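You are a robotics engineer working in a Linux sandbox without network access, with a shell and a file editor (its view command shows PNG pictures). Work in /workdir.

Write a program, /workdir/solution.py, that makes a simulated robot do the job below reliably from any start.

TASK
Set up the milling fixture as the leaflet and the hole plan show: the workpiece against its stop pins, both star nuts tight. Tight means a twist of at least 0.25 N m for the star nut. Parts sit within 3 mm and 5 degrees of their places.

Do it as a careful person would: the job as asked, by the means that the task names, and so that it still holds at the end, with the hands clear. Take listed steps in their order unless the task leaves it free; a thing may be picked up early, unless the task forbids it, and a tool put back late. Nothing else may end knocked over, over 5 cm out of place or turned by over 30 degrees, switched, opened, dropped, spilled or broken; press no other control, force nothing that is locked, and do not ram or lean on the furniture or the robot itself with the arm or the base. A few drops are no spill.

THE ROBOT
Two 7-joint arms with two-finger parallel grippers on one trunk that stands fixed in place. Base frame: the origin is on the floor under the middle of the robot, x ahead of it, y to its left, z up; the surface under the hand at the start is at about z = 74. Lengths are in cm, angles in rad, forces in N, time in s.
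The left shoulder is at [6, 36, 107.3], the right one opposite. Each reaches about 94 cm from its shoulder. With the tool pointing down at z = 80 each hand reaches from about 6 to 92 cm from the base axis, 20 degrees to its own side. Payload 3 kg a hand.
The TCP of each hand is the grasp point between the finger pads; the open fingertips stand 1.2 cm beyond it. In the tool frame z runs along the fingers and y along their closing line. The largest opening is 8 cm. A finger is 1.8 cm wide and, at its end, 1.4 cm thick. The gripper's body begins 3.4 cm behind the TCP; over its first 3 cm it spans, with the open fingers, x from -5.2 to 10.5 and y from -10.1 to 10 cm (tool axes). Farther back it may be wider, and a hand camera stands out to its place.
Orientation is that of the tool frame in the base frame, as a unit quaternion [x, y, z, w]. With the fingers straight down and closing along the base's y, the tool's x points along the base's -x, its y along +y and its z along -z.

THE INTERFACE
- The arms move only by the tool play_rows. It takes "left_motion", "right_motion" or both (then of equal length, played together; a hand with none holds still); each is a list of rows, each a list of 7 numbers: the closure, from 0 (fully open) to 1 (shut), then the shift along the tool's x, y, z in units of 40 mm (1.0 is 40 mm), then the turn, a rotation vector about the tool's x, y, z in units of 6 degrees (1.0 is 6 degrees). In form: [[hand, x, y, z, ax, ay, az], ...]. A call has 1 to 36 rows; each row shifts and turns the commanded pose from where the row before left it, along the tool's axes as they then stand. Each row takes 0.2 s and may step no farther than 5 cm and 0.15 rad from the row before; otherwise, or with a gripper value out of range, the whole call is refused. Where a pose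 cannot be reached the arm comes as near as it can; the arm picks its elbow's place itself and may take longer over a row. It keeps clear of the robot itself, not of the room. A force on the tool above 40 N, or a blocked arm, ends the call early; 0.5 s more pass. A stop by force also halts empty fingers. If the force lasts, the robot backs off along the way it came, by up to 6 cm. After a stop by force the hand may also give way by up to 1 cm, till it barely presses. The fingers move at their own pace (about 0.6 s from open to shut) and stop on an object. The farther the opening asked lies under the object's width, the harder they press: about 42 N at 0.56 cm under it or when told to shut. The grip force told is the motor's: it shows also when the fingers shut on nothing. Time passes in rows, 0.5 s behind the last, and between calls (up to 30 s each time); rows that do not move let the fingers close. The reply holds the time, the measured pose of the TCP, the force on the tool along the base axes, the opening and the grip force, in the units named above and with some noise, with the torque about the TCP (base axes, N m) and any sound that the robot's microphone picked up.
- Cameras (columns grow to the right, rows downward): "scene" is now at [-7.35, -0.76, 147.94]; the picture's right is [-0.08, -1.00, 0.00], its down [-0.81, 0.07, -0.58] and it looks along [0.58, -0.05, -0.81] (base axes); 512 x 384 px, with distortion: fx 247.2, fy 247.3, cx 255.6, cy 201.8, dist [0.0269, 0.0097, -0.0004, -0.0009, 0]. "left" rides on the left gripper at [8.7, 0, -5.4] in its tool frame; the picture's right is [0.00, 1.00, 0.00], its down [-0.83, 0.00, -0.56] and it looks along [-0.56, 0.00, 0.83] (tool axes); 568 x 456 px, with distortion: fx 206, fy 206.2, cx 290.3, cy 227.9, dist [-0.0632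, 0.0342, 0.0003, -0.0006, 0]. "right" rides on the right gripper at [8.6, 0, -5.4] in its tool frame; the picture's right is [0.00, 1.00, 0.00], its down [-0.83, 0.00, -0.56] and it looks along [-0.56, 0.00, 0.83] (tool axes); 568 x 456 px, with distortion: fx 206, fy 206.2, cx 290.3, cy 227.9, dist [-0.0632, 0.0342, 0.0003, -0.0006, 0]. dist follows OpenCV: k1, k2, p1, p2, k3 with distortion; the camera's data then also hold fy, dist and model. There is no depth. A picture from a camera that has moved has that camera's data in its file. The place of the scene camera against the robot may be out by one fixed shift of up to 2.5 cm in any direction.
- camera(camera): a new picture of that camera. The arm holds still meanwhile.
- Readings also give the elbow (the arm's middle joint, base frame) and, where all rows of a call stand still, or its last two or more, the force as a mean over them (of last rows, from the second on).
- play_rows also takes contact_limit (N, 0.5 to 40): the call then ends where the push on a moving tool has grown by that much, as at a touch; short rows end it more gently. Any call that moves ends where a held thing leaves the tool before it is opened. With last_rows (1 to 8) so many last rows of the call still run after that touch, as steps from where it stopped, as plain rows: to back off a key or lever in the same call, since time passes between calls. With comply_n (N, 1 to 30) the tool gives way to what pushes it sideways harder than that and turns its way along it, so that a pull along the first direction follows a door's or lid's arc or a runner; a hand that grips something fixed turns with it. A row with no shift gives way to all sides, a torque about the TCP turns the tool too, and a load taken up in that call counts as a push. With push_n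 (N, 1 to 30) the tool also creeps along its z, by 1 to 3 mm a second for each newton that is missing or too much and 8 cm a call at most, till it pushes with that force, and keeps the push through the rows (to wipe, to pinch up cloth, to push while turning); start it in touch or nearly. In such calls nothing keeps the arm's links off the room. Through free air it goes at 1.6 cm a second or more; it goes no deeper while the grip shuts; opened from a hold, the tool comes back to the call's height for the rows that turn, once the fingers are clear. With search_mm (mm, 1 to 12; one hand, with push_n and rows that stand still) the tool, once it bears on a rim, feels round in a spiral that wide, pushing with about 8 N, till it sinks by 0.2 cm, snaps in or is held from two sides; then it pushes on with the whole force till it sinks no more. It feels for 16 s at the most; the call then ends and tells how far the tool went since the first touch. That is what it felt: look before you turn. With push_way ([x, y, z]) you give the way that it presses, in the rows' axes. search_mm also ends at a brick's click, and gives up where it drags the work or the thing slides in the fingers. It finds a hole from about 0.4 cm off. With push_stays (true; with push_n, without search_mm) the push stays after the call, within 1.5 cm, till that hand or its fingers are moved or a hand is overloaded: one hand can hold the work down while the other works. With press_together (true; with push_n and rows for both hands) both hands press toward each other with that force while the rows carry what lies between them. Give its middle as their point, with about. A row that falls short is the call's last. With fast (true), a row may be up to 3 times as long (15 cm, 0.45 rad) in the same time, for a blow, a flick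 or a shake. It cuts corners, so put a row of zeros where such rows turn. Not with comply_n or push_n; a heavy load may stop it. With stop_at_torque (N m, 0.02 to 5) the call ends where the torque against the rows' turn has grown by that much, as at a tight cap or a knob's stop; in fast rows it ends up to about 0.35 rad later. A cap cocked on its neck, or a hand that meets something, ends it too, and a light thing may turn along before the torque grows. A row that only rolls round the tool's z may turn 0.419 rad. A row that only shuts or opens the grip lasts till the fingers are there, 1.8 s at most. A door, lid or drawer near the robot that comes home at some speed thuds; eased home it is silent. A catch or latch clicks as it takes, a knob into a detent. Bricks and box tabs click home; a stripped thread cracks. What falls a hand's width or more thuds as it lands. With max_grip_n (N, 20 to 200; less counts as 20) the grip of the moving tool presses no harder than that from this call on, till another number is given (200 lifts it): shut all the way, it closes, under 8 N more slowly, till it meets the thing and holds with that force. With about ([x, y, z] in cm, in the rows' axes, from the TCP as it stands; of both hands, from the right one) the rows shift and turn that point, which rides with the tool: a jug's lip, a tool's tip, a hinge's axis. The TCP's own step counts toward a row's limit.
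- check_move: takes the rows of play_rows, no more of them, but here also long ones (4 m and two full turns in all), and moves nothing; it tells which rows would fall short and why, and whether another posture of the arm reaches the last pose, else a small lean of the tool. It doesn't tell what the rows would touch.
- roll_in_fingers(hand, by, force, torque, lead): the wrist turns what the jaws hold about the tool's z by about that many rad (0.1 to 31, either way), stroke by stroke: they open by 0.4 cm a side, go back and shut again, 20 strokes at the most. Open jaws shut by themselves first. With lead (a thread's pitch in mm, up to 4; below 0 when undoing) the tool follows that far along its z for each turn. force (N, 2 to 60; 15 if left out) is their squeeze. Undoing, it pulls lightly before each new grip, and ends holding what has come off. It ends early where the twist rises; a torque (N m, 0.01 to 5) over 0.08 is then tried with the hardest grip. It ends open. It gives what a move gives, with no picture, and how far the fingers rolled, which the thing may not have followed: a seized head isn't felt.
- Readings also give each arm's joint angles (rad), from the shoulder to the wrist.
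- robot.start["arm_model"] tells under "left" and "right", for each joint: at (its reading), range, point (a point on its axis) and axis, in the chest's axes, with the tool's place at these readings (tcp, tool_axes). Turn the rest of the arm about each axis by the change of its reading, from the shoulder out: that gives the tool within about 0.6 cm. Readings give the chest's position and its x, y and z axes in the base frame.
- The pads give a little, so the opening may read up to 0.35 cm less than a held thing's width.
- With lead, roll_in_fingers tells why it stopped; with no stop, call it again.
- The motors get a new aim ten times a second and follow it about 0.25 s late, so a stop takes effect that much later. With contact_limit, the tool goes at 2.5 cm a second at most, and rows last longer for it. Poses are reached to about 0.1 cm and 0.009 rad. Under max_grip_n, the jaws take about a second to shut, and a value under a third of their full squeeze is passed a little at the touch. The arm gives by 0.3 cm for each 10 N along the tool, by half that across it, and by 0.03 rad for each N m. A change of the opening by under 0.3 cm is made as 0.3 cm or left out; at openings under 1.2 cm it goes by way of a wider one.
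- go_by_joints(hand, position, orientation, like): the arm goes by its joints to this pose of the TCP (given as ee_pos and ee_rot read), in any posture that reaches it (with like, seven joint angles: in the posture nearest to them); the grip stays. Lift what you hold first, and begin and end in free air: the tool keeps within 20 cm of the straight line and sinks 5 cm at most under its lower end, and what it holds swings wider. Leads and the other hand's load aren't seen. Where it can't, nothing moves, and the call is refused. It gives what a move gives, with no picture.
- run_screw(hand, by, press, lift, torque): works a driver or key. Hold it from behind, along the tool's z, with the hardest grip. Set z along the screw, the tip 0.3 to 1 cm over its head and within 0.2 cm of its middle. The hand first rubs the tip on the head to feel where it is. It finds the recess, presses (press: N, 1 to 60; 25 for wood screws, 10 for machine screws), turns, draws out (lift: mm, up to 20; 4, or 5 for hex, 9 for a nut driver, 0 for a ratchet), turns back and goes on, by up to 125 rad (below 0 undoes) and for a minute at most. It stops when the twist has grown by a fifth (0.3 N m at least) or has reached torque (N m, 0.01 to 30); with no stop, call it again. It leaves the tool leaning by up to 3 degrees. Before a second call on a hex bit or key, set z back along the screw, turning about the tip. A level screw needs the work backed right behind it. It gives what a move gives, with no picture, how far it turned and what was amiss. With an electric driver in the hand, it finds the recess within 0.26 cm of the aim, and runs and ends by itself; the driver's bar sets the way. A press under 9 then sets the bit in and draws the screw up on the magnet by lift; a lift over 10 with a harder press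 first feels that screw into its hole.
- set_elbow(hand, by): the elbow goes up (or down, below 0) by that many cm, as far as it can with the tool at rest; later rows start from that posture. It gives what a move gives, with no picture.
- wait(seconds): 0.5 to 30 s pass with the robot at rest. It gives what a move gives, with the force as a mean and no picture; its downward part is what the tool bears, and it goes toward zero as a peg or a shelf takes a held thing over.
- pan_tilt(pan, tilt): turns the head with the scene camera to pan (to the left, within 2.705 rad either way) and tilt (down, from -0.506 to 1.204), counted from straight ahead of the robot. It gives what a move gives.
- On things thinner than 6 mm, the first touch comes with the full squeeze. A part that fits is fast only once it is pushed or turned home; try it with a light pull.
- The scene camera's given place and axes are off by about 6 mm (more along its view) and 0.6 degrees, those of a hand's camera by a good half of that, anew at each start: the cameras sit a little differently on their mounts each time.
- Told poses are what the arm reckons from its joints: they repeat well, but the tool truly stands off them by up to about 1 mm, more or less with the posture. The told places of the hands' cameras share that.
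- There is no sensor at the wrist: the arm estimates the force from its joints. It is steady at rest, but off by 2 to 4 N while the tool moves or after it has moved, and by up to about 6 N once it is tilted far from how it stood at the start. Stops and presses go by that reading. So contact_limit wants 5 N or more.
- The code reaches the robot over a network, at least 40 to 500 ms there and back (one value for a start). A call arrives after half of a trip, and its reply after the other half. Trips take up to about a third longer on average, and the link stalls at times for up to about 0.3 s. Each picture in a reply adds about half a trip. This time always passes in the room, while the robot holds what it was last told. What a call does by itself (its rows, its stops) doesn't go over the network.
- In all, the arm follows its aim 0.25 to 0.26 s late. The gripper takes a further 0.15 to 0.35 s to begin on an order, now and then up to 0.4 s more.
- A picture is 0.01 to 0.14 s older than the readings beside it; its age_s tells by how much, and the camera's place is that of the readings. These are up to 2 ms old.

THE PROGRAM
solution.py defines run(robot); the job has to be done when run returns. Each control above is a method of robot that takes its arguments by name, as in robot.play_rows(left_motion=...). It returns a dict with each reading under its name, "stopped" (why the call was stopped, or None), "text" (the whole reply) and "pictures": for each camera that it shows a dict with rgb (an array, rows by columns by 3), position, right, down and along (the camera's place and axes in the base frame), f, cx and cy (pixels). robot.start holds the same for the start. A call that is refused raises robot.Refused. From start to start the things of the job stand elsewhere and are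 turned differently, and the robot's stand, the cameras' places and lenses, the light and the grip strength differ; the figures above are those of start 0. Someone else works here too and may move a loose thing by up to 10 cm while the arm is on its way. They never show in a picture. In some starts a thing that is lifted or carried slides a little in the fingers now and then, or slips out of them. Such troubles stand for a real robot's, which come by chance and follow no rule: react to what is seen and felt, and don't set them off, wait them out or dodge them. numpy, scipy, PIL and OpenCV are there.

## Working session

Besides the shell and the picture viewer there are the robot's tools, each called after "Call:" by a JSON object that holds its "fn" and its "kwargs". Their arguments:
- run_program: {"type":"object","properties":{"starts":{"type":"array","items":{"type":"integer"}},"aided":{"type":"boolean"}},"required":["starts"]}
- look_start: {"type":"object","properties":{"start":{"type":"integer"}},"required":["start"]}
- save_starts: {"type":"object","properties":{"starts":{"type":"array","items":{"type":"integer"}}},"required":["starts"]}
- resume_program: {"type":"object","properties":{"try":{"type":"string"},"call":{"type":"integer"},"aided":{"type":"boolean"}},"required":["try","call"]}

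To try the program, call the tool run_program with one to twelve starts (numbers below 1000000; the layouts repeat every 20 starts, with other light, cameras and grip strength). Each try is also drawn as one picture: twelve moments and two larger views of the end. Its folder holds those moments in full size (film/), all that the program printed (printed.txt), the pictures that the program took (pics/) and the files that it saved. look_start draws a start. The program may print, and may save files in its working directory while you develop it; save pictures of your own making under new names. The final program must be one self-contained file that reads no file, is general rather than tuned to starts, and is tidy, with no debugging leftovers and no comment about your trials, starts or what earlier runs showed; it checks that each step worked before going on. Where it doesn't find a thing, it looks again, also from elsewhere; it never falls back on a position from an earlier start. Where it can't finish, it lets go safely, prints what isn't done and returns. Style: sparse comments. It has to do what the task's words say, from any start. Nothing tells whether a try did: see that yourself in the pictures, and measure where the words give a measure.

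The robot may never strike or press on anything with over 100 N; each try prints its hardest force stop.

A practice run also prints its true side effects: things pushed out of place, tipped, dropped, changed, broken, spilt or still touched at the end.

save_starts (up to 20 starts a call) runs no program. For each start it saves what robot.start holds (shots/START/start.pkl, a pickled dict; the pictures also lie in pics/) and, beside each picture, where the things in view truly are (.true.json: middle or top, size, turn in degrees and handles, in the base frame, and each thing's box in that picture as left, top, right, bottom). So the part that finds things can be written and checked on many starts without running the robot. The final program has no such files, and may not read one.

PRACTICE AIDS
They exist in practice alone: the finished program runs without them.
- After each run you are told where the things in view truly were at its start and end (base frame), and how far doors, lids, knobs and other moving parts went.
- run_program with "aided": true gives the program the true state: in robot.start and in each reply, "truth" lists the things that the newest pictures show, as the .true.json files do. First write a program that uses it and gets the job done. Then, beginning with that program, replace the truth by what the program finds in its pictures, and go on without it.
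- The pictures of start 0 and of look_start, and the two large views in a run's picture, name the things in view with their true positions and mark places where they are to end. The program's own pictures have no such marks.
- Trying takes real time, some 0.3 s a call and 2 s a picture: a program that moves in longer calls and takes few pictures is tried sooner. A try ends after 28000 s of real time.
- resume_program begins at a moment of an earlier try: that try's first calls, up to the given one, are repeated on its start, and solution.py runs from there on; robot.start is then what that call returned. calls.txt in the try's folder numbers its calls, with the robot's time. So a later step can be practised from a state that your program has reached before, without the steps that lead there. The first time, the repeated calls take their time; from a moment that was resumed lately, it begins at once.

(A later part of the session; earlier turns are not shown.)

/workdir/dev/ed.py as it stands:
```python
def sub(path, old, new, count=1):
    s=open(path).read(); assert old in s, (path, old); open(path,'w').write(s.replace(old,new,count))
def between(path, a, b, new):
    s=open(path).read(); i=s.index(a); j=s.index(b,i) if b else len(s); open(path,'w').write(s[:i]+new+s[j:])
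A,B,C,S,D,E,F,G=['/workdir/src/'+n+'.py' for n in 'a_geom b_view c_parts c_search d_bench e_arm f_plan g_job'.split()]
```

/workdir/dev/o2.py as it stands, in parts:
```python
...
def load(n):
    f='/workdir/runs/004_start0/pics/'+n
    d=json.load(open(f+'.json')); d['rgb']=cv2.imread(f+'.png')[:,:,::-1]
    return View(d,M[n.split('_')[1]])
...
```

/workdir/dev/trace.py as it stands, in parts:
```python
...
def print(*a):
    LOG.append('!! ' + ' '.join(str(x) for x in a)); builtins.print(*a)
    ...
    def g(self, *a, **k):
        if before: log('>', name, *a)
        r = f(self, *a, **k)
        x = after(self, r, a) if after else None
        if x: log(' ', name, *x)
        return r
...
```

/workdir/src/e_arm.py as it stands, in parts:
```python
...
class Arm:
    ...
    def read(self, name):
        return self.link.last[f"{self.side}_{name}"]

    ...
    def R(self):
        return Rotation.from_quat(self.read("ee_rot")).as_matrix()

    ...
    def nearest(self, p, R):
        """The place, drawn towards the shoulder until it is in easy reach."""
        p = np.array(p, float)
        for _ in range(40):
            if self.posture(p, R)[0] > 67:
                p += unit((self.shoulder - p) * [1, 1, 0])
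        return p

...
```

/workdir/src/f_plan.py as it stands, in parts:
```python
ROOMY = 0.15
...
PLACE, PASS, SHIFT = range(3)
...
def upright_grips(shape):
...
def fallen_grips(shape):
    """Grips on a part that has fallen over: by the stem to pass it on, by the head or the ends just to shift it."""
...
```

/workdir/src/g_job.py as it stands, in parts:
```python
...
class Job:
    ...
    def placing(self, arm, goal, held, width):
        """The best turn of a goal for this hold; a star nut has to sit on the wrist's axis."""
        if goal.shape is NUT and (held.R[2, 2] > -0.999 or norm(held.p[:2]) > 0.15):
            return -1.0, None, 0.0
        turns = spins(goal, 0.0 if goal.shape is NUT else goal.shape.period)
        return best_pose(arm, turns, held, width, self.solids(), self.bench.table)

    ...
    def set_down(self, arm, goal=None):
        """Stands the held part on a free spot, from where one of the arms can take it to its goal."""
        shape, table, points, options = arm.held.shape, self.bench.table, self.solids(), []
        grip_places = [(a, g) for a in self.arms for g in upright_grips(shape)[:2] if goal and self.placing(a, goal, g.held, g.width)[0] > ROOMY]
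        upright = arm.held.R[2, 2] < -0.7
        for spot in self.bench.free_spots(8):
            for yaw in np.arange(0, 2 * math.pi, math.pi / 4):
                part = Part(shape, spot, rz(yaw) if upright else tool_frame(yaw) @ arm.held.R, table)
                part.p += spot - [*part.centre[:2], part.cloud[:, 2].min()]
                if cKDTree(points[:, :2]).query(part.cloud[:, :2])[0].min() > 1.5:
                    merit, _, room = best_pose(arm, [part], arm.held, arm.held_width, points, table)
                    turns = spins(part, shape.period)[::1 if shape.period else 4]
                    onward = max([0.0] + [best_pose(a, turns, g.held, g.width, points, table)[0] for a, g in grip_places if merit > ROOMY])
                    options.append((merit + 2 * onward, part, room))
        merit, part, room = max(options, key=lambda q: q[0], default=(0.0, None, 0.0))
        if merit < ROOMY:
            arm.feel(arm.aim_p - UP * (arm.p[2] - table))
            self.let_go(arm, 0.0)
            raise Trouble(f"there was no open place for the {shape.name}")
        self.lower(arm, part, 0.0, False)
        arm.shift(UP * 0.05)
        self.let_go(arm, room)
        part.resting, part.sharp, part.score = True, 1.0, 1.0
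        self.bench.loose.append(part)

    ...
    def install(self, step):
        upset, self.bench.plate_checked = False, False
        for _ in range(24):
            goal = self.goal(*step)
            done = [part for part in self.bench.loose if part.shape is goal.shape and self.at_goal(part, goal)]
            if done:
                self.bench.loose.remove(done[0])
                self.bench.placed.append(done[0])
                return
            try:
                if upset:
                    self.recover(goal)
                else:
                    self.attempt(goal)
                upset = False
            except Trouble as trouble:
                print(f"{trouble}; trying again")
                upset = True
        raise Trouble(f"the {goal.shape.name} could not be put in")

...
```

```bash
cd /workdir && cat src/a_geom.py src/c_parts.py
```

```text
"""Sets up the milling fixture: each hand's camera is calibrated on the grid plate, the parts are found by fitting
their outlines to the pictures, and each one is put in by feel and checked by sight before the next is taken."""
import contextlib
import itertools
import math

import cv2
import numpy as np
from scipy import ndimage
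from scipy.optimize import least_squares
from scipy.sparse import csgraph
from scipy.spatial import cKDTree
from scipy.spatial.transform import Rotation

DOWN = np.diag([-1.0, 1.0, -1.0])
SIDE, UP = np.eye(3)[1:]
TIP = 1.2

TABLE = 74.0
PITCH = 3.0
HOLE_R = 0.52
PLATE_HALF = np.array([15.0, 9.0])
PLATE_THICK = 2.2
STAND_THICK = 2.0
SHANK = 1.5
STUDS = ("C2", "C8")
STUD_TOP = 6.0
GRID = np.array([[(c - 4) * PITCH, (r - 2) * PITCH, 0.0] for r in range(5) for c in range(9)])


class Trouble(Exception):
    """A step went wrong and has to be taken up again."""


class Stuck(Trouble):
    """An arm did not reach the end of its way."""


def rot(v):
    return cv2.Rodrigues(np.array(v, float))[0]


def rotvec(R):
    return Rotation.from_matrix(R).as_rotvec()


def rz(a):
    return rot([0, 0, a])


def ry(a):
    return rot([0, a, 0])


def norm(v):
    return np.linalg.norm(v, axis=-1)


def unit(v):
    return v / np.maximum(norm(v), 1e-9)[..., None]


def wrap(a, period=2 * math.pi):
    return (a + period / 2) % period - period / 2


def swing(a, b):
    """Rotation vector of the shortest turn from direction a to direction b."""
    axis = np.cross(a, b)
    return unit(axis) * math.atan2(norm(axis), a @ b)


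def heading(R):
    return math.atan2(R[1, 0], R[0, 0])


def tool_frame(yaw, lean=0.0):
    """Fingers down; a positive lean lifts the camera's side."""
    return rz(yaw) @ ry(lean) @ DOWN


def sample(img, uv):
    """Bilinear samples of a picture at points of any shape."""
    flat = np.asarray(uv, np.float32).reshape(-1, 2)
    grid = np.vstack([flat, np.zeros((256 - len(flat) % 256, 2), np.float32)]).reshape(-1, 256, 2)
    out = cv2.remap(img, grid, None, cv2.INTER_LINEAR, borderMode=cv2.BORDER_REPLICATE)
    return out.reshape(-1, *img.shape[2:])[:len(flat)].reshape(uv.shape[:-1] + img.shape[2:])


def lattice(low, high, step, z=0.0):
    x, y = np.meshgrid(np.arange(low[0], high[0], step), np.arange(low[1], high[1], step), indexing="ij")
    return np.stack([x, y, np.full_like(x, z)], -1)


def patches(mask):
    """The few largest connected patches of a mask, the largest first."""
    labels = ndimage.label(ndimage.binary_opening(np.pad(mask, 2, "edge"), iterations=2)[2:-2, 2:-2])[0]
    return [labels == k + 1 for k in np.argsort(-np.bincount(labels.ravel())[1:])[:4]]


def corners(low, high):
    return np.array([[x, y, z] for x in (low[0], high[0]) for y in (low[1], high[1]) for z in (low[2], high[2])])


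FAINT = 0.4  # weight of edges on bare steel, which mirrors its surroundings

# Spread allowed in a fit, along and about three axes.
FREE = (0.5, 0.5, 0.3, 0.15, 0.15, 0.2)
FLAT = (0.5, 0.5, 0.03, 0.002, 0.002, 0.2)
NEARLY = (0.15, 0.15, 0.15, 0.05, 0.05, 0.05)
GRIPPED = (0.3, 0.05, 0.1, 0.01, 0.04, 0.01)


def ring(r, lobes=0.0):
    a = np.linspace(0, 2 * math.pi, 36 if lobes else 12 + 4 * round(3 * r), endpoint=False)
    return (r + lobes * np.cos(6 * a))[:, None] * np.c_[np.cos(a), np.sin(a)]


def mirrored(half, step):
    """Evenly spaced points round a polygon, given its corners on one side of the x axis."""
    points = np.array(half + [(x, -y) for x, y in half[::-1]] + half[:1], float)
    run = np.r_[0, np.cumsum(norm(np.diff(points, axis=0)))]
    s = np.linspace(0, run[-1], round(run[-1] / step), endpoint=False)
    return np.c_[np.interp(s, run, points[:, 0]), np.interp(s, run, points[:, 1])]


def lifted(xy, z):
    return np.c_[xy, np.full(len(xy), z)]


def outward(outline):
    along = unit(np.roll(outline, -1, 0) - np.roll(outline, 1, 0))
    return lifted(along[:, ::-1] * [1, -1], 0.0)


class Shape:
    """A stack of prisms (outline, bottom, top, colour) about z, with bores (radius, x, height, facing) and a ball.

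    It looks the same after a turn by period (0 for round shapes); flat is the bearing of the side that it can lie on.
    """

    def __init__(self, name, prisms, bores=(), ball=None, bevel=0.0, period=0.0, flat=0.0):
        self.name, self.prisms, self.ball, self.period, self.flat = name, prisms, ball, period, flat
        self.height = sum(ball) if ball else prisms[-1][2]
        outline, self.grip_low, self.grip_high, self.colour = max(prisms, key=lambda q: norm(q[0]).max())
        self.radius, self.width = norm(outline).max(), np.ptp(outline[:, 1])
        self.centre = UP * (self.grip_low + self.grip_high) / 2
        rims, skin = [], []
        for outline, z0, z1, colour in prisms:
            side = outward(outline)
            inner = np.vstack([outline[::2] - 0.22 * side[::2, :2], 0.6 * outline[1::3]])
            inner = [p for p in inner if all(norm(p - [x, 0]) > r + 0.15 for r, x, _, _ in bores)]
            for z, way in ((z0, -1), (z1, 1)):
                rims.append(np.c_[lifted(outline, z), side, lifted(0 * outline, way), side, np.full(len(side), 1.0 if colour else FAINT)])
                skin += [(*p, z, 0, 0, way, colour) for p in inner]
            skin += [(*p, z0 + (z1 - z0) * s, *n, colour) for s in (0.25, 0.75) for p, n in zip(outline[::2], side[::2])]
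        for r, x, z, way in bores:
            face = lifted(0 * ring(r), way)
            rims.append(np.c_[lifted(ring(r) + [x, 0], z), face, face, outward(ring(r)), np.full(len(face), 0.7)])
        rims = np.vstack(rims)
        rims = rims[~self.contains(rims[:, :3] + 0.05 * rims[:, 6:9], -0.05)]
        self.rim, self.rim_side, self.rim_face, across = np.hsplit(rims[:, :-1], 4)
        self.rim_weight = rims[:, -1]
        self.rim_along = np.cross(UP, across)
        self.rim_bevel = bevel * (self.rim_face[:, 2:] > self.rim_side[:, 2:])
        self.skin, self.skin_out = np.hsplit(np.array([q[:6] for q in skin]), 2)
        self.skin_colour = np.array([q[6] for q in skin])
        self.cloud = np.vstack([self.rim, self.skin, UP * self.height])

    def contains(self, P, margin=0.04):
        a, r, z = np.arctan2(P[..., 1], P[..., 0]), np.hypot(P[..., 0], P[..., 1]), P[..., 2]
        inside = norm(P - UP * self.ball[0]) < self.ball[1] - margin if self.ball else np.zeros(r.shape, bool)
        for outline, z0, z1, _ in self.prisms:
            reach = np.interp(a, np.arctan2(outline[:, 1], outline[:, 0]), norm(outline), period=2 * math.pi)
            inside |= (z > z0 + 0.01) & (z < z1 - 0.01) & (r < reach - margin)
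        return inside

    def shows(self, P, eye):
        steps = np.array([0.2, 0.5, 0.9, 1.4, 2.0, 2.8, 4.0])[:, None, None]
        return ~self.contains(P + steps * unit(eye - P)).any(0)

    def edges(self, eye):
        """Points, directions and weights of the edges seen from eye."""
        side, face = (((eye - self.rim) * n).sum(1) for n in (self.rim_side, self.rim_face))
        rim = self.rim - self.rim_bevel * np.where((side + face > 0)[:, None], self.rim_face, self.rim_side)
        rows = [np.c_[rim, self.rim_along, self.rim_weight * np.where(side * face < 0, 1.0, 0.6)][(side > 0) | (face > 0)]]
        for outline, z0, z1, colour in self.prisms:
            facing = ((eye[:2] - outline) * outward(outline)[:, :2]).sum(1)
            for i in np.flatnonzero(facing * np.roll(facing, 1) < 0):
                xy = outline[i if abs(facing[i]) < abs(facing[i - 1]) else i - 1]
                rows += [[*xy, z, *UP, 1.0 if colour else FAINT] for z in np.arange(z0 + 0.2, z1 - 0.1, 0.3)]
        if self.ball:
            toward = unit(eye - UP * self.ball[0])
            spokes = lifted(ring(1.0), 0.0) @ rot(swing(UP, toward)).T
            rows.append(np.c_[UP * self.ball[0] + self.ball[1] * spokes, np.cross(toward, spokes), np.full(len(spokes), FAINT)])
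        rows = np.vstack(rows)
        rows = rows[self.shows(rows[:, :3], eye)]
        return rows[:, :3], rows[:, 3:6], rows[:, 6]


def pin(name, r, top, colour, *more, **options):
    return Shape(name, [(ring(0.46), 0.0, SHANK, ""), (ring(r), SHANK, top, colour), *more], bevel=0.12, **options)


PAD = pin("rest pad", 0.88, 2.7, "black")
STOP = pin("stop pin", 1.04, 3.9, "silver")
HEEL = pin("heel post", 1.08, 4.5, "gold")
SETTER = pin("tool setter", 1.35, 4.8, "orange", (ring(0.9), 4.8, 5.4, "silver"))
BALL = pin("datum ball", 1.0, 2.7, "green", (ring(0.35), 2.7, 3.5, ""), ball=(4.2, 0.75))
WASHER = Shape("washer", [(ring(1.28), 0.0, 0.8, "silver")], [(0.53, 0, 0.8, 1), (0.53, 0, 0.0, -1)], bevel=0.07)
NUT = Shape("star nut", [(ring(1.02), 0.0, 0.9, "gold"), (ring(1.78, 0.24), 0.9, 2.2, "red")], [(0.53, 0, 2.2, 1), (0.45, 0, 0.0, -1)],
            period=math.pi / 3, flat=math.pi / 6)
CLAMP = Shape("strap clamp", [(mirrored([(4.2, 1.4), (-2.1, 1.4), (-3.6, 0.65)], 0.45), 0.0, 1.2, "black")],
              [(0.53, 0, 1.2, 1), (0.53, 0, 0.0, -1)], period=2 * math.pi, flat=math.pi / 2)
WORK = Shape("workpiece", [(mirrored([(7.9, 2.8), (-7.9, 2.8)], 0.7), 0.0, 1.8, "silver"),
                           (mirrored([(4.7, 2.4), (4.3, 2.8), (-4.3, 2.8), (-4.7, 2.4)], 0.7), 1.8, 3.4, "silver")],
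             [(1.6, 0, 3.4, 1), (0.45, 3.4, 3.4, 1), (0.45, -3.4, 3.4, 1)], period=math.pi)
PINS = (PAD, STOP, HEEL, SETTER, BALL)


class Part:
    """A shape at a pose; what lies under floor is hidden."""

    def __init__(self, shape, p, R, floor=0.0):
        self.shape, self.p, self.R, self.floor = shape, np.array(p, float), R, floor
        self.sharp, self.score, self.resting, self.views = 0.0, 0.0, False, []

    def moved(self, by=0.0, turn=np.eye(3)):
        """A copy, shifted and turned about its centre."""
        return Part(self.shape, self.centre + by - turn @ self.R @ self.shape.centre, turn @ self.R, self.floor)

    def out_of(self, p, R):
        """The part in the room, if its pose is given in this frame."""
        return Part(self.shape, p + R @ self.p, R @ self.R)

    def within(self, p, R):
        return Part(self.shape, (self.p - p) @ R, R.T @ self.R)

    @property
    def centre(self):
        return self.p + self.R @ self.shape.centre

    @property
    def cloud(self):
        return self.p + self.shape.cloud @ self.R.T

    @property
    def core(self):
        return self.centre + 0.7 * (self.cloud - self.centre)

    @property
    def tilt(self):
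        return math.acos(np.clip(self.R[2, 2], -1, 1))

    def edges(self, view):
        """Edge points in the room, their pixels, their normals in the picture and their weights."""
        points, along, weight = self.shape.edges((view.p - self.p) @ self.R)
        P = self.p + points @ self.R.T
        uv = view.project(P)
        run = view.project(P + 0.05 * along @ self.R.T) - uv
        keep = view.sees(uv) & (P[:, 2] > self.floor - 0.1)
        weight = weight * np.minimum(norm(run) * norm(P - view.p) / (0.05 * view.focal[0]), 1)
        return P[keep], uv[keep], unit(run[keep])[:, ::-1] * [1, -1], weight[keep]

    def face(self, eye):
        """Points of the skin whose colour can be told from eye, and their colours."""
        shape, eye = self.shape, (eye - self.p) @ self.R
        facing = (unit(eye - shape.skin) * shape.skin_out).sum(1) > 0.3
        mirror = np.isin(shape.skin_colour, ("silver", "black")) & (shape.skin_out @ self.R[2] < 0.5)
        keep = facing & ~mirror & (shape.skin_colour != "") & shape.shows(shape.skin, eye)
        return self.p + shape.skin[keep] @ self.R.T, shape.skin_colour[keep]

    def measure(self, view, reach):
        """Offsets of the picture's edges from the part's, their strength, and their change with the pose."""
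        P, uv, normal, weight = self.edges(view)
        scale = view.scale(self.centre)
        s = np.linspace(-1, 1, 21) * max(reach * scale, 1.5)
        line = uv[:, None] + s[:, None] * normal[:, None]
        a, b = sample(view.rgb, line + 0.7 * normal[:, None]), sample(view.rgb, line - 0.7 * normal[:, None])
        slope = norm(a - b)
        crest = (slope[:, 1:-1] >= slope[:, :-2]) & (slope[:, 1:-1] >= slope[:, 2:])
        rows, k = np.arange(len(P)), 1 + (slope[:, 1:-1] * crest * np.exp(-(s[1:-1] / s[-1]) ** 2)).argmax(1)
        before, peak, after = slope[rows, k - 1], slope[rows, k], slope[rows, k + 1]
        offset = s[k] + (s[1] - s[0]) * np.clip((after - before) / np.maximum(4 * peak - 2 * before - 2 * after, 1e-3), -1, 1)
        strength = np.clip(norm(np.log(a[rows, k] / b[rows, k])) / 0.15 - 0.3, 0, 1) * crest.any(1)
        if reach <= 0.2:
            gap = (uv + offset[:, None] * normal)[:, None] - uv
            nearer = np.abs((gap * normal).sum(-1)) < np.abs(offset)[:, None] - 0.5
            strength[(nearer & (norm(gap) < 0.25 * scale) & (np.abs(normal @ normal.T) > 0.85)).any(1)] = 0
        J = np.stack([((view.project(P + 0.01 * e) - uv) * normal).sum(1) / 0.01 for e in np.eye(3)], 1)
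        slack = 0.4 + 0.035 * scale
        return offset / slack, strength, weight, np.hstack([J, np.cross(P - self.centre, J)]) / slack

    def fit(self, views, freedom, axes=np.eye(3), reach=0.35):
        """Draws the part onto its edges; freedom is the spread allowed along and about the axes."""
        basis = np.kron(np.eye(2), axes) * freedom
        moved = np.zeros(6)
        for span, soft in ((reach, 3.0), (0.7 * reach, 2.0), (0.2, 1.2), (0.15, 0.8), (0.15, 0.8)):
            offset, strength, weight, J = (np.concatenate(q) for q in zip(*(self.measure(view, span) for view in views)))
            J, step = J @ basis, np.zeros(6)
            for _ in range(3):
                w = 0.5 * strength * weight / (1 + ((offset - J @ step) / soft) ** 2)
                step = np.linalg.solve((J.T * w) @ J + np.eye(6), (J.T * w) @ offset - moved)
            moved += step
            shift, turn = np.split(basis @ step, 2)
            centre, self.R = self.centre + shift, rot(turn) @ self.R
            self.p = centre - self.R @ self.shape.centre
        (self.sharp, self.score), self.views = self.judge(views), views
        return self

    def judge(self, views):
        """How well the part matches the pictures where it is, from 0 to 1: by its edges, and by edges and colour."""
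        edge = weights = match = count = 0.0
        for view in views:
            offset, strength, weight, _ = self.measure(view, 0.15)
            edge, weights = edge + (strength * np.exp(-offset ** 2 / 2)) @ weight, weights + weight.sum()
            P, colours = self.face(view.p)
            uv = view.project(P)
            seen = view.sees(uv)
            match += sum(view.match(uv[seen & (colours == c)], c).sum() for c in set(colours))
            count += seen.sum()
        return edge / (weights + 3) * np.array([1, match / (count + 1)])

    def shown_in(self, views):
        """The nearest few views that have the part well in the picture."""
        good = [v for v in views if v.sees(v.project(self.centre)) and unit(self.centre - v.p) @ v.R[:, 2] > 0.55]
        return sorted(good, key=lambda v: norm(self.centre - v.p))[:5]

    def overlaps(self, other):
        if norm(self.centre - other.centre) > 12:
            return False
        return any(a.shape.contains((b.core - a.p) @ a.R).mean() > 0.15 for a, b in ((self, other), (other, self)))
```

```bash
cd /workdir && python3 - <<'E'
exec(open('dev/ed.py').read())
sub(G, '''        grip_places = [(a, g) for a in self.arms for g in upright_grips(shape)[:2] if goal and self.placing(a, goal, g.held, g.width)[0] > ROOMY]
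        upright = arm.held.R[2, 2] < -0.7
''', '''        upright = arm.held.R[2, 2] < -0.7
        grips = upright_grips(shape)[:2] if upright else [g for g in fallen_grips(shape) if g.use == PASS and g.cost <= 0]
        takers = [(a, g) for a in self.arms for g in grips if goal and (g.use == PASS or self.placing(a, goal, g.held, g.width)[0] > ROOMY)]
''')
sub(G, 'for a, g in grip_places if merit', 'for a, g in takers if merit')
sub(G, 'for _ in range(24):', 'for _ in range(40):')
E
cat lf; ls; ls runs 2>/dev/null | tail -30; cat dev/load.py | head -80
```

```text
#!/bin/bash
# lf RUN 'part name' from_time lines
awk -v t="$3" '{ if ($1+0 >= t && $1 ~ /^[0-9.]+$/) on=1; if (on) print }' runs/$1/log.txt | awk -v n="$2" '{ if ($0 ~ /^          </ && index($0, n)==0) next; print }' | grep -v "go_by\|swing_to\|follow_plate\|  slide\|  drift\| park " | sed 's/(#[0-9 #]*\(#[0-9]*\))/(..\1)/; s/stopped in row [0-9]* ([a-z]* hand): the force on the tool//' | cut -c1-${W:-160} | head -$4
__pycache__
build.sh
dev
lf
lg
lv
pics
runs
shots
solution.py
src
start0
v
why
026_start146
026_start147
026_start148
026_start149
026_start154
026_start158
027_start150
027_start151
027_start152
027_start153
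027_start155
027_start156
027_start157
027_start159
027_start161
027_start163
027_start168
027_start174
028_start180
028_start181
028_start182
028_start184
028_start186
028_start187
028_start189
028_start190
028_start193
028_start194
028_start198
028_start199
import pickle,sys,os,glob,time
src=''.join(open(f).read() for f in sorted(glob.glob('/workdir/src/*.py')))
exec(compile(src,'src','exec'))
np.set_printoptions(precision=2,suppress=True,linewidth=200)
def mk(d,mount,wood=None):
    v=View(d['pic'],mount); h=d['hand']; r=d['read']
    v.tool=(np.array(r[h+'_ee_pos'],float),Rotation.from_quat(r[h+'_ee_rot']).as_matrix()); v.width=r[h+'_width']
    v.mask_hand(*v.tool,v.width)
    if wood is not None: v.wood=wood
    v.tag=d['tag']; v.hand=h; v.truth=d.get('truth')
    return v
def survey(path):
    D=pickle.load(open(path,'rb')); out=[]; cache=path+'.cal'
    C=pickle.load(open(cache,'rb')) if os.path.exists(cache) else {}
    for h in ('right','left'):
        ds=[d for d in D if d['hand']==h and d['tag'] in('cal','survey')]
        if h not in C:
            V=[mk(d,np.zeros(6)) for d in ds]
            m,c,y=calibrate(V[:8],76.2); C[h]=(m,c,y,wood_tone(V,74))
        m,c,y,w=C[h]
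        out+=[mk(d,m,w) for d in ds]
    pickle.dump(C,open(cache,'wb'))
    T={}
    for d in D:
        for t in d.get('truth') or []: T[tuple(t['centre'])]=t
    return out,C,list(T.values())
KIND={'rest pad':PAD,'stop pin':STOP,'heel post':HEEL,'tool setter':SETTER,'datum ball':BALL,'thick washer':WASHER,'star nut':NUT,'strap clamp':CLAMP,'aluminium workpiece':WORK}
def true_part(t):
    sh=KIND[t['name']]; R=rz(math.radians(t['yaw'])); c=np.array(t['centre'],float)
    p=np.array([c[0],c[1],t['foot_top_z'][0]])
    if sh is CLAMP: p=p+R@[-0.3,0,0]
    return Part(sh,p,R)
def crop(v,parts,half=None,size=200):
    c=v.project(parts[0].centre); half=half or (parts[0].shape.radius+1.6)*206/norm(parts[0].centre-v.p)
    k=size/2/half; M=np.array([[k,0,size/2-k*c[0]],[0,k,size/2-k*c[1]]])
    im=cv2.warpAffine((v.rgb-8).astype(np.uint8)[...,::-1],M,(size,size),flags=cv2.INTER_CUBIC)
    for q in parts:
        for uv in q.edges(v)[1]: cv2.circle(im,tuple(((uv*k+M[:,2])*16).astype(int)),14,(255,0,255),-1,cv2.LINE_AA,4)
    return np.ascontiguousarray(im[::-1,::-1])
def sheet(ims,n=8,name='a'):
    ims=list(ims)
    while len(ims)%n: ims.append(ims[0]*0)
    cv2.imwrite(f'/workdir/v/{name}.png',np.vstack([np.hstack(ims[j:j+n]) for j in range(0,len(ims),n)]))
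def label(im,t): cv2.putText(im,t,(2,12),0,0.42,(0,255,255)); return im
import json
from PIL import Image
def run_views(run,raw=False):
    S=pickle.load(open(f'/workdir/runs/{run}/shots.pkl','rb')); V=[]
    fs=[f for f in sorted(glob.glob(f'/workdir/runs/{run}/pics/*.json'),key=lambda f:int(os.path.basename(f).split('_')[0])) if not os.path.basename(f).startswith('000') and 'scene' not in f]
    J=[(f,json.load(open(f))) for f in fs]; k=0
    class L(list):
        def __getitem__(s,i):
            if isinstance(i,slice): return [s[j] for j in range(*i.indices(len(s)))]
            x=list.__getitem__(s,i)
            if isinstance(x,tuple): x=make(*x); s[i]=x
            return x
    def make(n,s,f,j):
        last=[q for q in S['shots'] if q['side']==s['side']][-1]
        if not np.any(s['mount']): s=dict(s,mount=last['mount'],wood=last['wood'],bias=last['bias'],p=s['p']+last['bias'])
        pic=dict(j); pic['rgb']=np.array(Image.open(f[:-5]+'.png').convert('RGB')); pic['position']=np.array(j['position'])+s['bias']
        v=View(pic,s['mount']); v.wood=s['wood']; v.mask_hand(s['p'],s['R'],s['width']); v.n=n; v.side=s['side']; v.tool=(s['p'],s['R']); v.width=s['width']; v.file=f; v.shot=s
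        return v
    out=L()
    for n,s in enumerate(S['shots']):
        while norm(np.array(J[k][1]['position'])+s['bias']-s['told'])>0.03 or s['side'] not in J[k][0]: k+=1
        out.append((n,s,*J[k])); k+=1
    return out,S
def pic(v,marks=(),k=1.0):
    im=np.ascontiguousarray((v.rgb-8).astype(np.uint8)[...,::-1])
    for uv in marks: cv2.circle(im,tuple(int(round(x)) for x in uv),2,(255,0,255),-1)
    return label(cv2.resize(np.ascontiguousarray(im[::-1,::-1]),None,fx=k,fy=k,interpolation=cv2.INTER_AREA),f'#{getattr(v,"n","")}')

class FakeRobot:
    class Refused(Exception): pass
    def __init__(s,n=0): s.start=pickle.load(open(f'/workdir/shots/{n}/start.pkl','rb'))
```

```bash
cd /workdir && grep -n "DROP\|!!" runs/028_start182/log.txt | cut -c1-170; echo; grep -n "DROP\|!!" runs/028_start189/log.txt | cut -c1-170; echo; tail -5 runs/028_start182/printed.txt | cut -c1-400; cat dev/truth.py dev/sv.py
```

```text
26:!! DROP rest pad [52.03 10.54 83.56]
27:!! the rest pad slipped out; trying again
52:!! DROP rest pad [52.95 9.03 83.56]
53:!! the rest pad slipped out; trying again
79:!! the rest pad slipped out; trying again
151:!! the rest pad is not where it was; trying again
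178:!! DROP rest pad [50.22 -0.88 83.27]
179:!! the rest pad slipped out; trying again
202:!! DROP rest pad [47.13 -1.63 81.14]
203:!! the rest pad slipped out; trying again
277:!! the rest pad is not where it was; trying again
313:!! the rest pad is not where it was; trying again
351:!! the rest pad is not where it was; trying again
436:!! Stopped: too many surveys. Not done: rest pad C7, stop pin B2, stop pin D3, stop pin D7, workpiece C5, heel post C1, heel post C9, strap clamp C2, strap clamp C8, 

43:!! DROP rest pad [52.58 -9.76 78.65]
44:!! the rest pad slipped out; trying again
69:!! DROP rest pad [52.33 -9.07 78.77]
70:!! the rest pad slipped out; trying again
157:!! DROP stop pin [51.66 0.16 82.07]
158:!! the stop pin slipped out; trying again
193:!! DROP stop pin [52.45 -6.43 82.51]
194:!! the stop pin slipped out; trying again
228:!! the stop pin is not where it was; trying again
258:!! the stop pin is not where it was; trying again
292:!! the stop pin is not where it was; trying again
355:!! the stop pin is not where it was; trying again
394:!! Stopped: too many surveys. Not done: stop pin D7, workpiece C5, heel post C1, heel post C9, strap clamp C2, strap clamp C8, washer C2, washer C8, star nut C2, star

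the rest pad slipped out; trying again
the rest pad is not where it was; trying again
the rest pad is not where it was; trying again
the rest pad is not where it was; trying again
Stopped: too many surveys. Not done: rest pad C7, stop pin B2, stop pin D3, stop pin D7, workpiece C5, heel post C1, heel post C9, strap clamp C2, strap clamp C8, washer C2, washer C8, star nut C2, star nut C8, tool setter A8, datum ball E1
import pickle,sys,numpy as np
d=pickle.load(open(f'runs/{sys.argv[1]}/shots.pkl','rb'))
pat=sys.argv[2].split(',')
last={}
for i,s in enumerate(d['shots']):
    t=s['truth']
    if not t: continue
    for n in pat:
        v=sorted((tuple(q['centre']),q.get('yaw'),q.get('tilt')) for q in t if n in q['name'] and 'centre' in q)
        new=[x for x in v if x not in last.get(n,[])]
        if new: print(i,round(s['time']),n,new); last[n]=last.get(n,[])+new
# sv.py RUN:n,n,n:x,y,z[:half_cm] ... : crops of shots round a point
import sys
exec(open('/workdir/dev/load.py').read())
ims=[];C={}
for a in sys.argv[1:]:
    f=a.split(':'); run=f[0] if '_' in f[0] else None
    if f[0] not in C: C[f[0]]=run_views(f[0])[0]
    P=np.array(eval(f[2]),float); h=float(f[3]) if len(f)>3 else 4
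    for n in eval(f[1]+','):
        v=C[f[0]][n]; c=v.project(P); half=h*206/norm(P-v.p); size=220
        k=size/2/half; M=np.array([[k,0,size/2-k*c[0]],[0,k,size/2-k*c[1]]])
        im=cv2.warpAffine(np.clip(v.rgb-8,0,255).astype(np.uint8)[...,::-1],M,(size,size),flags=cv2.INTER_CUBIC)
        ims.append(label(np.ascontiguousarray(im[::-1,::-1]),f'{f[0][-2:]}#{n}'))
sheet(ims,min(len(ims),6))
```

```bash
cd /workdir && sed -n 195,360p runs/028_start182/log.txt | awk '{ if ($0 ~ /^          </ && index($0, "rest pad")==0) next; print }' | grep -v "go_by\|swing_to\|  slide\|  drift" | cut -c1-200; python3 dev/truth.py 028_start182 "rest pad"
```

```text
 528.9 > pick right <rest pad [47.00 -1.77 76.72] t76 h-84 s0.73 e0.75r> grip([0.03 0.00 0.87] c0.20 u1) <rest pad [47.00 -1.77 76.72] t76 h101 s0.00 e0.00> 1.94
 550.7   track (#93) <rest pad [46.91 -1.81 76.72] t76 h-82 s0.67 e0.75r>
 555.9   track (#93 #94) <rest pad [46.84 -1.80 76.74] t76 h-80 s0.64 e0.71r>
 557.3   shut_on R(y103 l2) 0.90 <rest pad [0.05 0.00 0.80] t105 h-180 s0.00 e0.00> <rest pad [0.06 0.01 0.80] t106 h-180 s0.00 e0.49>
 557.3 > hand_over right
!! DROP rest pad [47.13 -1.63 81.14]
!! the rest pad slipped out; trying again
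 562.4 > hunt [47.17 -1.75 81.93] rest pad
 590.8   follow_plate [55.53 -0.02 76.22] -1.57
 590.8   update (#96 #97 #98 #99 #100 #101 #102 #103) (rest pad) 
 590.8 > survey rest pad
 657.1   update (#104 #105 #106 #107 #108 #109 #110 #111 #112 #113 #114 #115 #116 #117 #118 #119 #120 #121 #122 #123) (rest pad) 
          <rest pad [73.80 -64.93 74.59] t8 h-1 s0.33 e0.34>
 657.1 > drag <rest pad [73.80 -64.93 74.59] t8 h-1 s0.33 e0.34>
 694.1      play_rows right {} (74.72 -64.58 82.13) (-0.30 -1.00 -0.80) w 0.00  the right wrist leant on something, up to 6 N:
 700.0 > hunt [74.76 -64.62 81.95] rest pad
 715.2   update (#124 #125 #126 #127) (rest pad) 
          <rest pad [67.21 -47.71 74.02] t0 h1 s0.29 e0.30r>
 715.2 > survey rest pad
 782.1   update (#128 #129 #130 #131 #132 #133 #134 #135 #136 #137 #138 #139 #140 #141 #142 #143 #144 #145 #146 #147) (rest pad) 
          <rest pad [71.54 -64.69 74.44] t64 h-1 s0.41 e0.51r>
 782.1 > pick right <rest pad [71.54 -64.69 74.44] t64 h-1 s0.41 e0.51r> grip([2.10 0.00 0.52] c-0.34 u2) <rest pad [71.54 -64.69 74.44] t64 h-2 s0.00 e0.00> 1.40
 821.1   track (#148) None
!! the rest pad is not where it was; trying again
 822.1 > hunt [73.30 -64.68 83.85] rest pad
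 836.3   update (#149 #150 #151 #152) (rest pad) 
 836.3 > survey rest pad
 889.5   update (#153 #154 #155 #156 #157 #158 #159 #160 #161 #162 #163 #164 #165 #166 #167 #168 #169 #170 #171 #172) (rest pad) 
          <rest pad [75.16 -65.31 74.02] t0 h0 s0.35 e0.35r>
 889.5 > pick right <rest pad [75.16 -65.31 74.02] t0 h0 s0.35 e0.35r> grip([-1.89 0.00 2.64] c0.62 u0) <rest pad [75.16 -65.31 74.02] t0 h-135 s0.00 e0.00> 1.22
 927.1   track (#173) None
!! the rest pad is not where it was; trying again
 928.2 > hunt [75.13 -65.35 85.23] rest pad
 939.6   update (#174 #175 #176 #177) (rest pad) 
 939.6 > survey rest pad
1010.0   update (#178 #179 #180 #181 #182 #183 #184 #185 #186 #187 #188 #189 #190 #191 #192 #193 #194 #195 #196 #197) (rest pad) 
          <rest pad [74.26 -64.73 74.03] t0 h-1 s0.33 e0.36r>
1010.0 > pick right <rest pad [74.26 -64.73 74.03] t0 h-1 s0.33 e0.36r> grip([-0.78 0.00 3.04] c0.25 u0) <rest pad [74.26 -64.73 74.03] t0 h-105 s0.00 e0.00> 1.31
1047.7   track (#198) None
!! the rest pad is not where it was; trying again
1048.8 > hunt [74.30 -64.71 85.26] rest pad
1060.1   update (#199 #200 #201 #202) (rest pad) 
0 6 rest pad [((36.2, -3.6, 75.3), 134.0, 0), ((36.3, 30.8, 75.3), 14.0, 0), ((61.8, 20.7, 75.3), -34.0, 0)]
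22 112 rest pad [((48.9, 14.4, 77.5), -5.0, 0)]
33 177 rest pad [((51.9, 10.1, 77.5), 21.0, 0)]
44 243 rest pad [((51.5, 12.1, 77.1), 6.0, 90)]
55 321 rest pad [((47.5, 0.5, 84.7), -165.0, 37)]
57 333 rest pad [((47.5, 0.5, 84.7), -164.0, 37)]
59 349 rest pad [((39.5, -10.1, 79.1), -160.0, 2)]
60 360 rest pad [((39.5, -10.1, 75.3), -160.0, 0)]
62 366 rest pad [((39.6, -10.1, 75.4), -160.0, 1)]
63 372 rest pad [((55.6, 5.9, 83.4), 50.0, 1)]
64 376 rest pad [((55.6, 6.0, 78.1), 50.0, 1)]
65 387 rest pad [((55.5, 6.0, 76.0), 50.0, 0)]
68 398 rest pad [((36.2, -3.7, 75.3), 134.0, 0)]
69 401 rest pad [((52.5, -0.1, 80.0), 163.0, 1)]
70 403 rest pad [((52.5, -0.1, 78.0), 164.0, 0)]
71 411 rest pad [((52.5, 0.0, 76.0), 164.0, 0)]
73 430 rest pad [((67.7, 27.2, 74.9), -42.0, 90)]
80 468 rest pad [((67.8, 27.1, 74.9), -45.0, 90)]
81 473 rest pad [((47.5, 0.5, 85.1), 6.0, 45)]
82 478 rest pad [((47.5, 0.6, 85.1), 6.0, 45)]
83 485 rest pad [((47.6, 0.5, 85.1), 6.0, 45)]
84 498 rest pad [((47.7, 0.5, 85.0), 6.0, 45)]
85 505 rest pad [((47.1, -3.0, 77.0), 170.0, 73), ((52.5, 0.0, 76.0), 167.0, 0)]
95 557 rest pad [((47.2, -3.0, 77.0), 163.0, 74)]
96 567 rest pad [((45.7, 21.4, 74.9), -97.0, 90)]
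```

```bash
cd /workdir && sed -n 190,394p runs/028_start189/log.txt | awk '{ if ($0 ~ /^          </ && index($0, "stop pin")==0) next; print }' | grep -v "go_by\|swing_to\|  slide\|  drift" | cut -c1-200; python3 dev/truth.py 028_start189 "stop pin"
```

```text
 552.4 > lower right <stop pin [58.50 -15.86 74.71] t0 h180 s0.00 e0.00> 1.50 True
!! DROP stop pin [52.45 -6.43 82.51]
!! the stop pin slipped out; trying again
 557.1      play_rows right {} (52.51 -7.52 85.61) (-0.90 2.30 -3.40) w 3.53  heard:thud, thud, thud
 557.1 > hunt [52.47 -7.55 85.65] stop pin
 591.7   follow_plate [55.50 -9.86 76.21] -1.57
 591.7   update (#93 #94 #95 #96 #97 #98 #99 #100) (stop pin) 
 591.7 > survey stop pin
 670.8   update (#101 #102 #103 #104 #105 #106 #107 #108 #109 #110 #111 #112 #113 #114 #115 #116 #117 #118 #119 #120) (stop pin) 
          <stop pin [72.18 32.53 77.74] t175 h178 s0.42 e0.44>
 670.8 > pick left <stop pin [72.18 32.53 77.74] t175 h178 s0.42 e0.44> grip([0.00 0.00 -0.05] c0.00 u1) <stop pin [72.18 32.53 77.74] t175 h174 s0.00 e0.00> 0.18
 703.5   track (#121) None
!! the stop pin is not where it was; trying again
 705.2 > hunt [72.16 32.50 85.72] stop pin
 719.6   update (#122 #123 #124 #125) (stop pin) 
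 719.6 > survey stop pin
 788.6   update (#126 #127 #128 #129 #130 #131 #132 #133 #134 #135 #136 #137 #138 #139 #140 #141 #142 #143 #144 #145) (stop pin) 
          <stop pin [47.39 -22.29 77.24] t90 h-0 s0.39 e0.41r>
 788.6 > pick right <stop pin [47.39 -22.29 77.24] t90 h-0 s0.39 e0.41r> grip([0.30 0.00 0.40] c-0.40 u1) <stop pin [47.39 -22.29 77.24] t90 h-90 s0.00 e0.00> 0.96
 820.9   track (#146) None
!! the stop pin is not where it was; trying again
 822.6 > hunt [47.41 -21.96 85.71] stop pin
 877.0   follow_plate [55.50 -9.86 76.21] -1.57
 877.0   update (#147 #148 #149 #150 #151 #152 #153 #154) (stop pin) 
          <stop pin [55.10 -19.23 77.25] t90 h140 s0.29 e0.31r>
 877.0 > survey stop pin
 968.0   update (#155 #156 #157 #158 #159 #160 #161 #162 #163 #164 #165 #166 #167 #168 #169 #170 #171 #172 #173 #174) (stop pin) 
          <stop pin [70.16 5.71 81.40] t89 h-104 s0.33 e0.40>
 968.0 > pick left <stop pin [70.16 5.71 81.40] t89 h-104 s0.33 e0.40> grip([0.30 0.00 0.40] c-0.40 u1) <stop pin [70.16 5.71 81.40] t89 h-3 s0.00 e0.00> 0.71
1002.0   track (#175) None
!! the stop pin is not where it was; trying again
1003.7 > hunt [70.06 5.40 89.81] stop pin
1019.7   update (#176 #177 #178 #179) (stop pin) 
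          <stop pin [54.41 -1.42 81.11] t176 h180 s0.37 e0.41>
1019.7 > survey stop pin
1103.9   update (#180 #181 #182 #183 #184 #185 #186 #187 #188 #189 #190 #191 #192 #193 #194 #195 #196 #197 #198 #199) (stop pin) 
          <stop pin [54.41 -1.42 81.11] t176 h180 s0.37 e0.41>
1103.9 > drag <stop pin [54.41 -1.42 81.11] t176 h180 s0.37 e0.41>
1145.6 > hunt [53.39 -1.94 85.80] stop pin
1179.1   follow_plate [55.50 -9.86 76.21] -1.57
1179.1   update (#200 #201 #202 #203 #204 #205 #206 #207) (stop pin) 
          <stop pin [48.76 -10.48 77.24] t90 h2 s0.29 e0.34r>
1179.1 > survey stop pin
1256.4   update (#208 #209 #210 #211 #212 #213 #214 #215 #216 #217 #218 #219 #220 #221 #222 #223 #224 #225 #226 #227) (stop pin) 
          <stop pin [72.06 32.53 77.78] t173 h-179 s0.34 e0.39>
1256.4 > pick left <stop pin [72.06 32.53 77.78] t173 h-179 s0.34 e0.39> grip([0.00 0.00 -0.05] c0.00 u1) <stop pin [72.06 32.53 77.78] t173 h168 s0.00 e0.00> 0.52
1287.3   track (#228) None
!! the stop pin is not where it was; trying again
1289.0 > hunt [72.06 32.51 85.71] stop pin
1303.6   update (#229 #230 #231 #232) (stop pin) 
Traceback (most recent call last):
  File "solution.py", line 1707, in __work
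    try: _work(self)
         ~~~~~^^^^^^
  File "solution.py", line 1600, in work
    self.install(self.todo[0])
    ~~~~~~~~~~~~^^^^^^^^^^^^^^
  File "solution.py", line 1646, in g
    r = f(self, *a, **k)
  File "solution.py", line 1588, in install
    self.recover(goal)
    ~~~~~~~~~~~~^^^^^^
  File "solution.py", line 1556, in recover
    self.hunt(place, goal.shape)
    ~~~~~~~~~^^^^^^^^^^^^^^^^^^^
  File "solution.py", line 1646, in g
    r = f(self, *a, **k)
  File "solution.py", line 1307, in hunt
    self.survey(shape)
    ~~~~~~~~~~~^^^^^^^
  File "solution.py", line 1702, in __survey
    if NS[0] > 5: raise SystemError('too many surveys')
                  ^^^^^^^^^^^^^^^^^^^^^^^^^^^^^^^^^^^^^
SystemError: too many surveys

!! Stopped: too many surveys. Not done: stop pin D7, workpiece C5, heel post C1, heel post C9, strap clamp C2, strap clamp C8, washer C2, washer C8, star nut C2, star nut C8, tool setter A8, datum bal
0 8 stop pin [((40.0, 26.8, 75.9), 90.0, 0), ((53.0, 16.8, 76.4), -95.0, 0), ((58.9, 21.1, 76.4), -95.0, 0)]
61 355 stop pin [((58.9, 21.1, 76.5), -95.0, 0)]
62 361 stop pin [((52.4, -1.0, 83.9), -124.0, 0)]
63 365 stop pin [((52.6, -1.0, 78.7), -124.0, 2)]
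64 377 stop pin [((52.5, -1.0, 76.6), -124.0, 0)]
67 390 stop pin [((53.0, 16.8, 76.5), -95.0, 1)]
68 396 stop pin [((58.4, -3.9, 80.6), -95.0, 1)]
69 399 stop pin [((58.5, -3.9, 78.6), -95.0, 1)]
70 411 stop pin [((58.5, -4.0, 76.6), -95.0, 0)]
73 424 stop pin [((40.0, 26.8, 76.0), 90.0, 0)]
74 435 stop pin [((49.2, -0.3, 77.3), 165.0, 90)]
84 489 stop pin [((49.3, -0.2, 77.2), 164.0, 90)]
85 496 stop pin [((42.7, 14.0, 78.9), 91.0, 90)]
86 509 stop pin [((42.8, 14.1, 75.0), 91.0, 90)]
88 519 stop pin [((42.8, 14.2, 75.0), 92.0, 90)]
89 525 stop pin [((47.4, 0.4, 86.2), 79.0, 37)]
90 531 stop pin [((47.4, 0.4, 86.2), 78.0, 37)]
92 552 stop pin [((47.4, 0.4, 86.1), 78.0, 37)]
93 563 stop pin [((28.2, 11.9, 1.1), -3.0, 90)]
```

```bash
cd /workdir && python3 - <<'E'
import pickle
d=pickle.load(open('runs/028_start182/shots.pkl','rb'))
for i,s in enumerate(d['shots']):
    if i>=95 and s['truth']:
        v=[(q['centre']) for q in s['truth'] if 'rest pad' in q['name'] and q['centre'][2]<75.5 and q['centre'][1]>10]
        if v: print(i,round(s['time']),v, s['side'], s['p'].round(0))
E
```

```text
96 567 [[45.7, 21.4, 74.9]] right [50. -5. 91.]
97 570 [[45.7, 21.4, 74.9]] right [54.  4. 89.]
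98 573 [[45.7, 21.4, 74.9]] right [47. -2. 92.]
99 576 [[45.7, 21.4, 74.9]] right [43.  1. 91.]
100 582 [[45.7, 21.4, 74.9]] right [58. -3. 96.]
101 585 [[45.7, 21.4, 74.9]] right [56.  0. 94.]
102 588 [[45.7, 21.4, 74.9]] right [55. -2. 97.]
103 591 [[45.7, 21.4, 74.9]] right [52.  2. 96.]
104 612 [[45.7, 21.4, 74.9]] right [45. -3. 91.]
105 614 [[45.7, 21.4, 74.9]] right [67. -3. 91.]
106 616 [[45.7, 21.4, 74.9]] right [ 68. -16.  91.]
107 618 [[45.7, 21.4, 74.9]] right [ 45. -16.  91.]
108 620 [[45.7, 21.4, 74.9]] right [ 45. -29.  91.]
109 622 [[45.7, 21.4, 74.9]] right [ 68. -29.  91.]
110 624 [[45.7, 21.4, 74.9]] right [ 68. -42.  91.]
111 626 [[45.7, 21.4, 74.9]] right [ 45. -42.  91.]
112 628 [[45.7, 21.4, 74.9]] right [ 45. -55.  91.]
113 630 [[45.7, 21.4, 74.9]] right [ 67. -55.  91.]
114 638 [[45.7, 21.4, 74.9]] left [45.  3. 91.]
115 641 [[45.7, 21.4, 74.9]] left [67.  3. 91.]
116 642 [[45.7, 21.4, 74.9]] left [68. 16. 91.]
117 645 [[45.7, 21.4, 74.9]] left [45. 16. 91.]
118 647 [[45.7, 21.4, 74.9]] left [45. 29. 91.]
119 649 [[45.7, 21.4, 74.9]] left [68. 29. 91.]
120 651 [[45.7, 21.4, 74.9]] left [68. 42. 91.]
121 653 [[45.7, 21.4, 74.9]] left [45. 42. 91.]
122 655 [[45.7, 21.4, 74.9]] left [45. 55. 91.]
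123 657 [[45.7, 21.4, 74.9]] left [68. 55. 91.]
124 706 [[45.7, 21.4, 74.9]] right [ 64. -68.  89.]
125 709 [[45.7, 21.4, 74.9]] right [ 56. -60.  87.]
126 712 [[45.7, 21.4, 74.9]] right [ 64. -65.  90.]
127 715 [[45.7, 21.4, 74.9]] right [ 65. -60.  89.]
128 723 [[45.7, 21.4, 74.9]] right [45. -3. 87.]
129 725 [[45.7, 21.4, 74.9]] right [67. -4. 87.]
130 727 [[45.7, 21.4, 74.9]] right [ 68. -16.  87.]
131 729 [[45.7, 21.4, 74.9]] right [ 45. -16.  87.]
132 731 [[45.7, 21.4, 74.9]] right [ 45. -29.  87.]
133 733 [[45.7, 21.4, 74.9]] right [ 68. -29.  87.]
134 735 [[45.7, 21.4, 74.9]] right [ 68. -42.  87.]
135 737 [[45.7, 21.4, 74.9]] right [ 45. -42.  87.]
136 739 [[45.7, 21.4, 74.9]] right [ 45. -55.  87.]
137 741 [[45.7, 21.4, 74.9]] right [ 65. -55.  87.]
138 749 [[45.7, 21.4, 74.9]] left [45.  3. 87.]
139 759 [[45.7, 21.4, 74.9]] left [67.  4. 87.]
140 761 [[45.7, 21.4, 74.9]] left [68. 16. 87.]
141 763 [[45.7, 21.4, 74.9]] left [45. 16. 87.]
142 765 [[45.7, 21.4, 74.9]] left [45. 29. 87.]
143 773 [[45.7, 21.4, 74.9]] left [68. 29. 87.]
144 776 [[45.7, 21.4, 74.9]] left [68. 42. 87.]
145 778 [[45.7, 21.4, 74.9]] left [45. 42. 87.]
146 780 [[45.7, 21.4, 74.9]] left [45. 55. 87.]
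153 845 [[45.7, 21.4, 74.9]] right [44. -3. 94.]
154 847 [[45.7, 21.4, 74.9]] right [67. -4. 94.]
155 849 [[45.7, 21.4, 74.9]] right [ 67. -16.  94.]
156 851 [[45.7, 21.4, 74.9]] right [ 44. -16.  94.]
157 853 [[45.7, 21.4, 74.9]] right [ 44. -29.  94.]
163 871 [[45.7, 21.4, 74.9]] left [44.  3. 94.]
164 873 [[45.7, 21.4, 74.9]] left [67.  4. 94.]
165 875 [[45.7, 21.4, 74.9]] left [67. 16. 94.]
166 877 [[45.7, 21.4, 74.9]] left [44. 16. 94.]
167 879 [[45.7, 21.4, 74.9]] left [44. 29. 94.]
168 881 [[45.7, 21.4, 74.9]] left [67. 29. 94.]
169 883 [[45.7, 21.4, 74.9]] left [67. 42. 94.]
170 885 [[45.7, 21.4, 74.9]] left [44. 42. 94.]
171 887 [[45.7, 21.4, 74.9]] left [44. 55. 94.]
172 890 [[45.7, 21.4, 74.9]] left [67. 55. 94.]
173 927 [[45.7, 21.4, 74.9]] right [ 75. -65.  85.]
174 930 [[45.7, 21.4, 74.9]] right [ 72. -69.  89.]
175 934 [[45.7, 21.4, 74.9]] right [ 63. -60.  87.]
176 936 [[45.7, 21.4, 74.9]] right [ 74. -66.  90.]
177 940 [[45.7, 21.4, 74.9]] right [ 67. -61.  89.]
178 947 [[45.7, 21.4, 74.9]] right [45. -3. 91.]
179 949 [[45.7, 21.4, 74.9]] right [67. -3. 91.]
180 951 [[45.7, 21.4, 74.9]] right [ 68. -16.  91.]
181 954 [[45.7, 21.4, 74.9]] right [ 45. -16.  91.]
182 955 [[45.7, 21.4, 74.9]] right [ 45. -29.  91.]
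183 958 [[45.7, 21.4, 74.9]] right [ 68. -29.  91.]
184 960 [[45.7, 21.4, 74.9]] right [ 68. -42.  91.]
185 962 [[45.7, 21.4, 74.9]] right [ 45. -42.  91.]
186 964 [[45.7, 21.4, 74.9]] right [ 45. -55.  91.]
187 966 [[45.7, 21.4, 74.9]] right [ 68. -55.  91.]
188 974 [[45.7, 21.4, 74.9]] left [45.  3. 91.]
189 983 [[45.7, 21.4, 74.9]] left [67.  3. 91.]
190 985 [[45.7, 21.4, 74.9]] left [68. 16. 91.]
191 987 [[45.7, 21.4, 74.9]] left [45. 16. 91.]
192 999 [[45.7, 21.4, 74.9]] left [45. 29. 91.]
193 1002 [[45.7, 21.4, 74.9]] left [68. 29. 91.]
194 1003 [[45.7, 21.4, 74.9]] left [68. 42. 91.]
195 1006 [[45.7, 21.4, 74.9]] left [45. 42. 91.]
196 1008 [[45.7, 21.4, 74.9]] left [45. 55. 91.]
197 1010 [[45.7, 21.4, 74.9]] left [68. 55. 91.]
198 1048 [[45.7, 21.4, 74.9]] right [ 74. -65.  85.]
199 1051 [[45.7, 21.4, 74.9]] right [ 72. -68.  89.]
200 1054 [[45.7, 21.4, 74.9]] right [ 63. -60.  87.]
201 1057 [[45.7, 21.4, 74.9]] right [ 73. -65.  90.]
202 1060 [[45.7, 21.4, 74.9]] right [ 68. -60.  89.]
203 1068 [[45.7, 21.4, 74.9]] right [45. -3. 87.]
204 1070 [[45.7, 21.4, 74.9]] right [67. -3. 87.]
205 1072 [[45.7, 21.4, 74.9]] right [ 68. -16.  87.]
206 1074 [[45.7, 21.4, 74.9]] right [ 45. -16.  87.]
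207 1076 [[45.7, 21.4, 74.9]] right [ 45. -29.  87.]
208 1079 [[45.7, 21.4, 74.9]] right [ 68. -29.  87.]
209 1080 [[45.7, 21.4, 74.9]] right [ 68. -42.  87.]
210 1083 [[45.7, 21.4, 74.9]] right [ 45. -42.  87.]
211 1085 [[45.7, 21.4, 74.9]] right [ 45. -55.  87.]
212 1087 [[45.7, 21.4, 74.9]] right [ 67. -55.  87.]
213 1095 [[45.7, 21.4, 74.9]] left [45.  3. 87.]
214 1097 [[45.7, 21.4, 74.9]] left [67.  3. 87.]
215 1099 [[45.7, 21.4, 74.9]] left [68. 16. 87.]
216 1102 [[45.7, 21.4, 74.9]] left [45. 16. 87.]
217 1103 [[45.7, 21.4, 74.9]] left [45. 29. 87.]
218 1106 [[45.7, 21.4, 74.9]] left [68. 29. 87.]
219 1108 [[45.7, 21.4, 74.9]] left [68. 42. 87.]
220 1110 [[45.7, 21.4, 74.9]] left [45. 42. 87.]
221 1112 [[45.7, 21.4, 74.9]] left [45. 55. 87.]
```

```bash
cd /workdir && python3 dev/sv.py 028_start182:116,117,118,119,140,141,142,143,165,166,167,168:45.7,21.4,74.9:6
```

```text
(no output)
```

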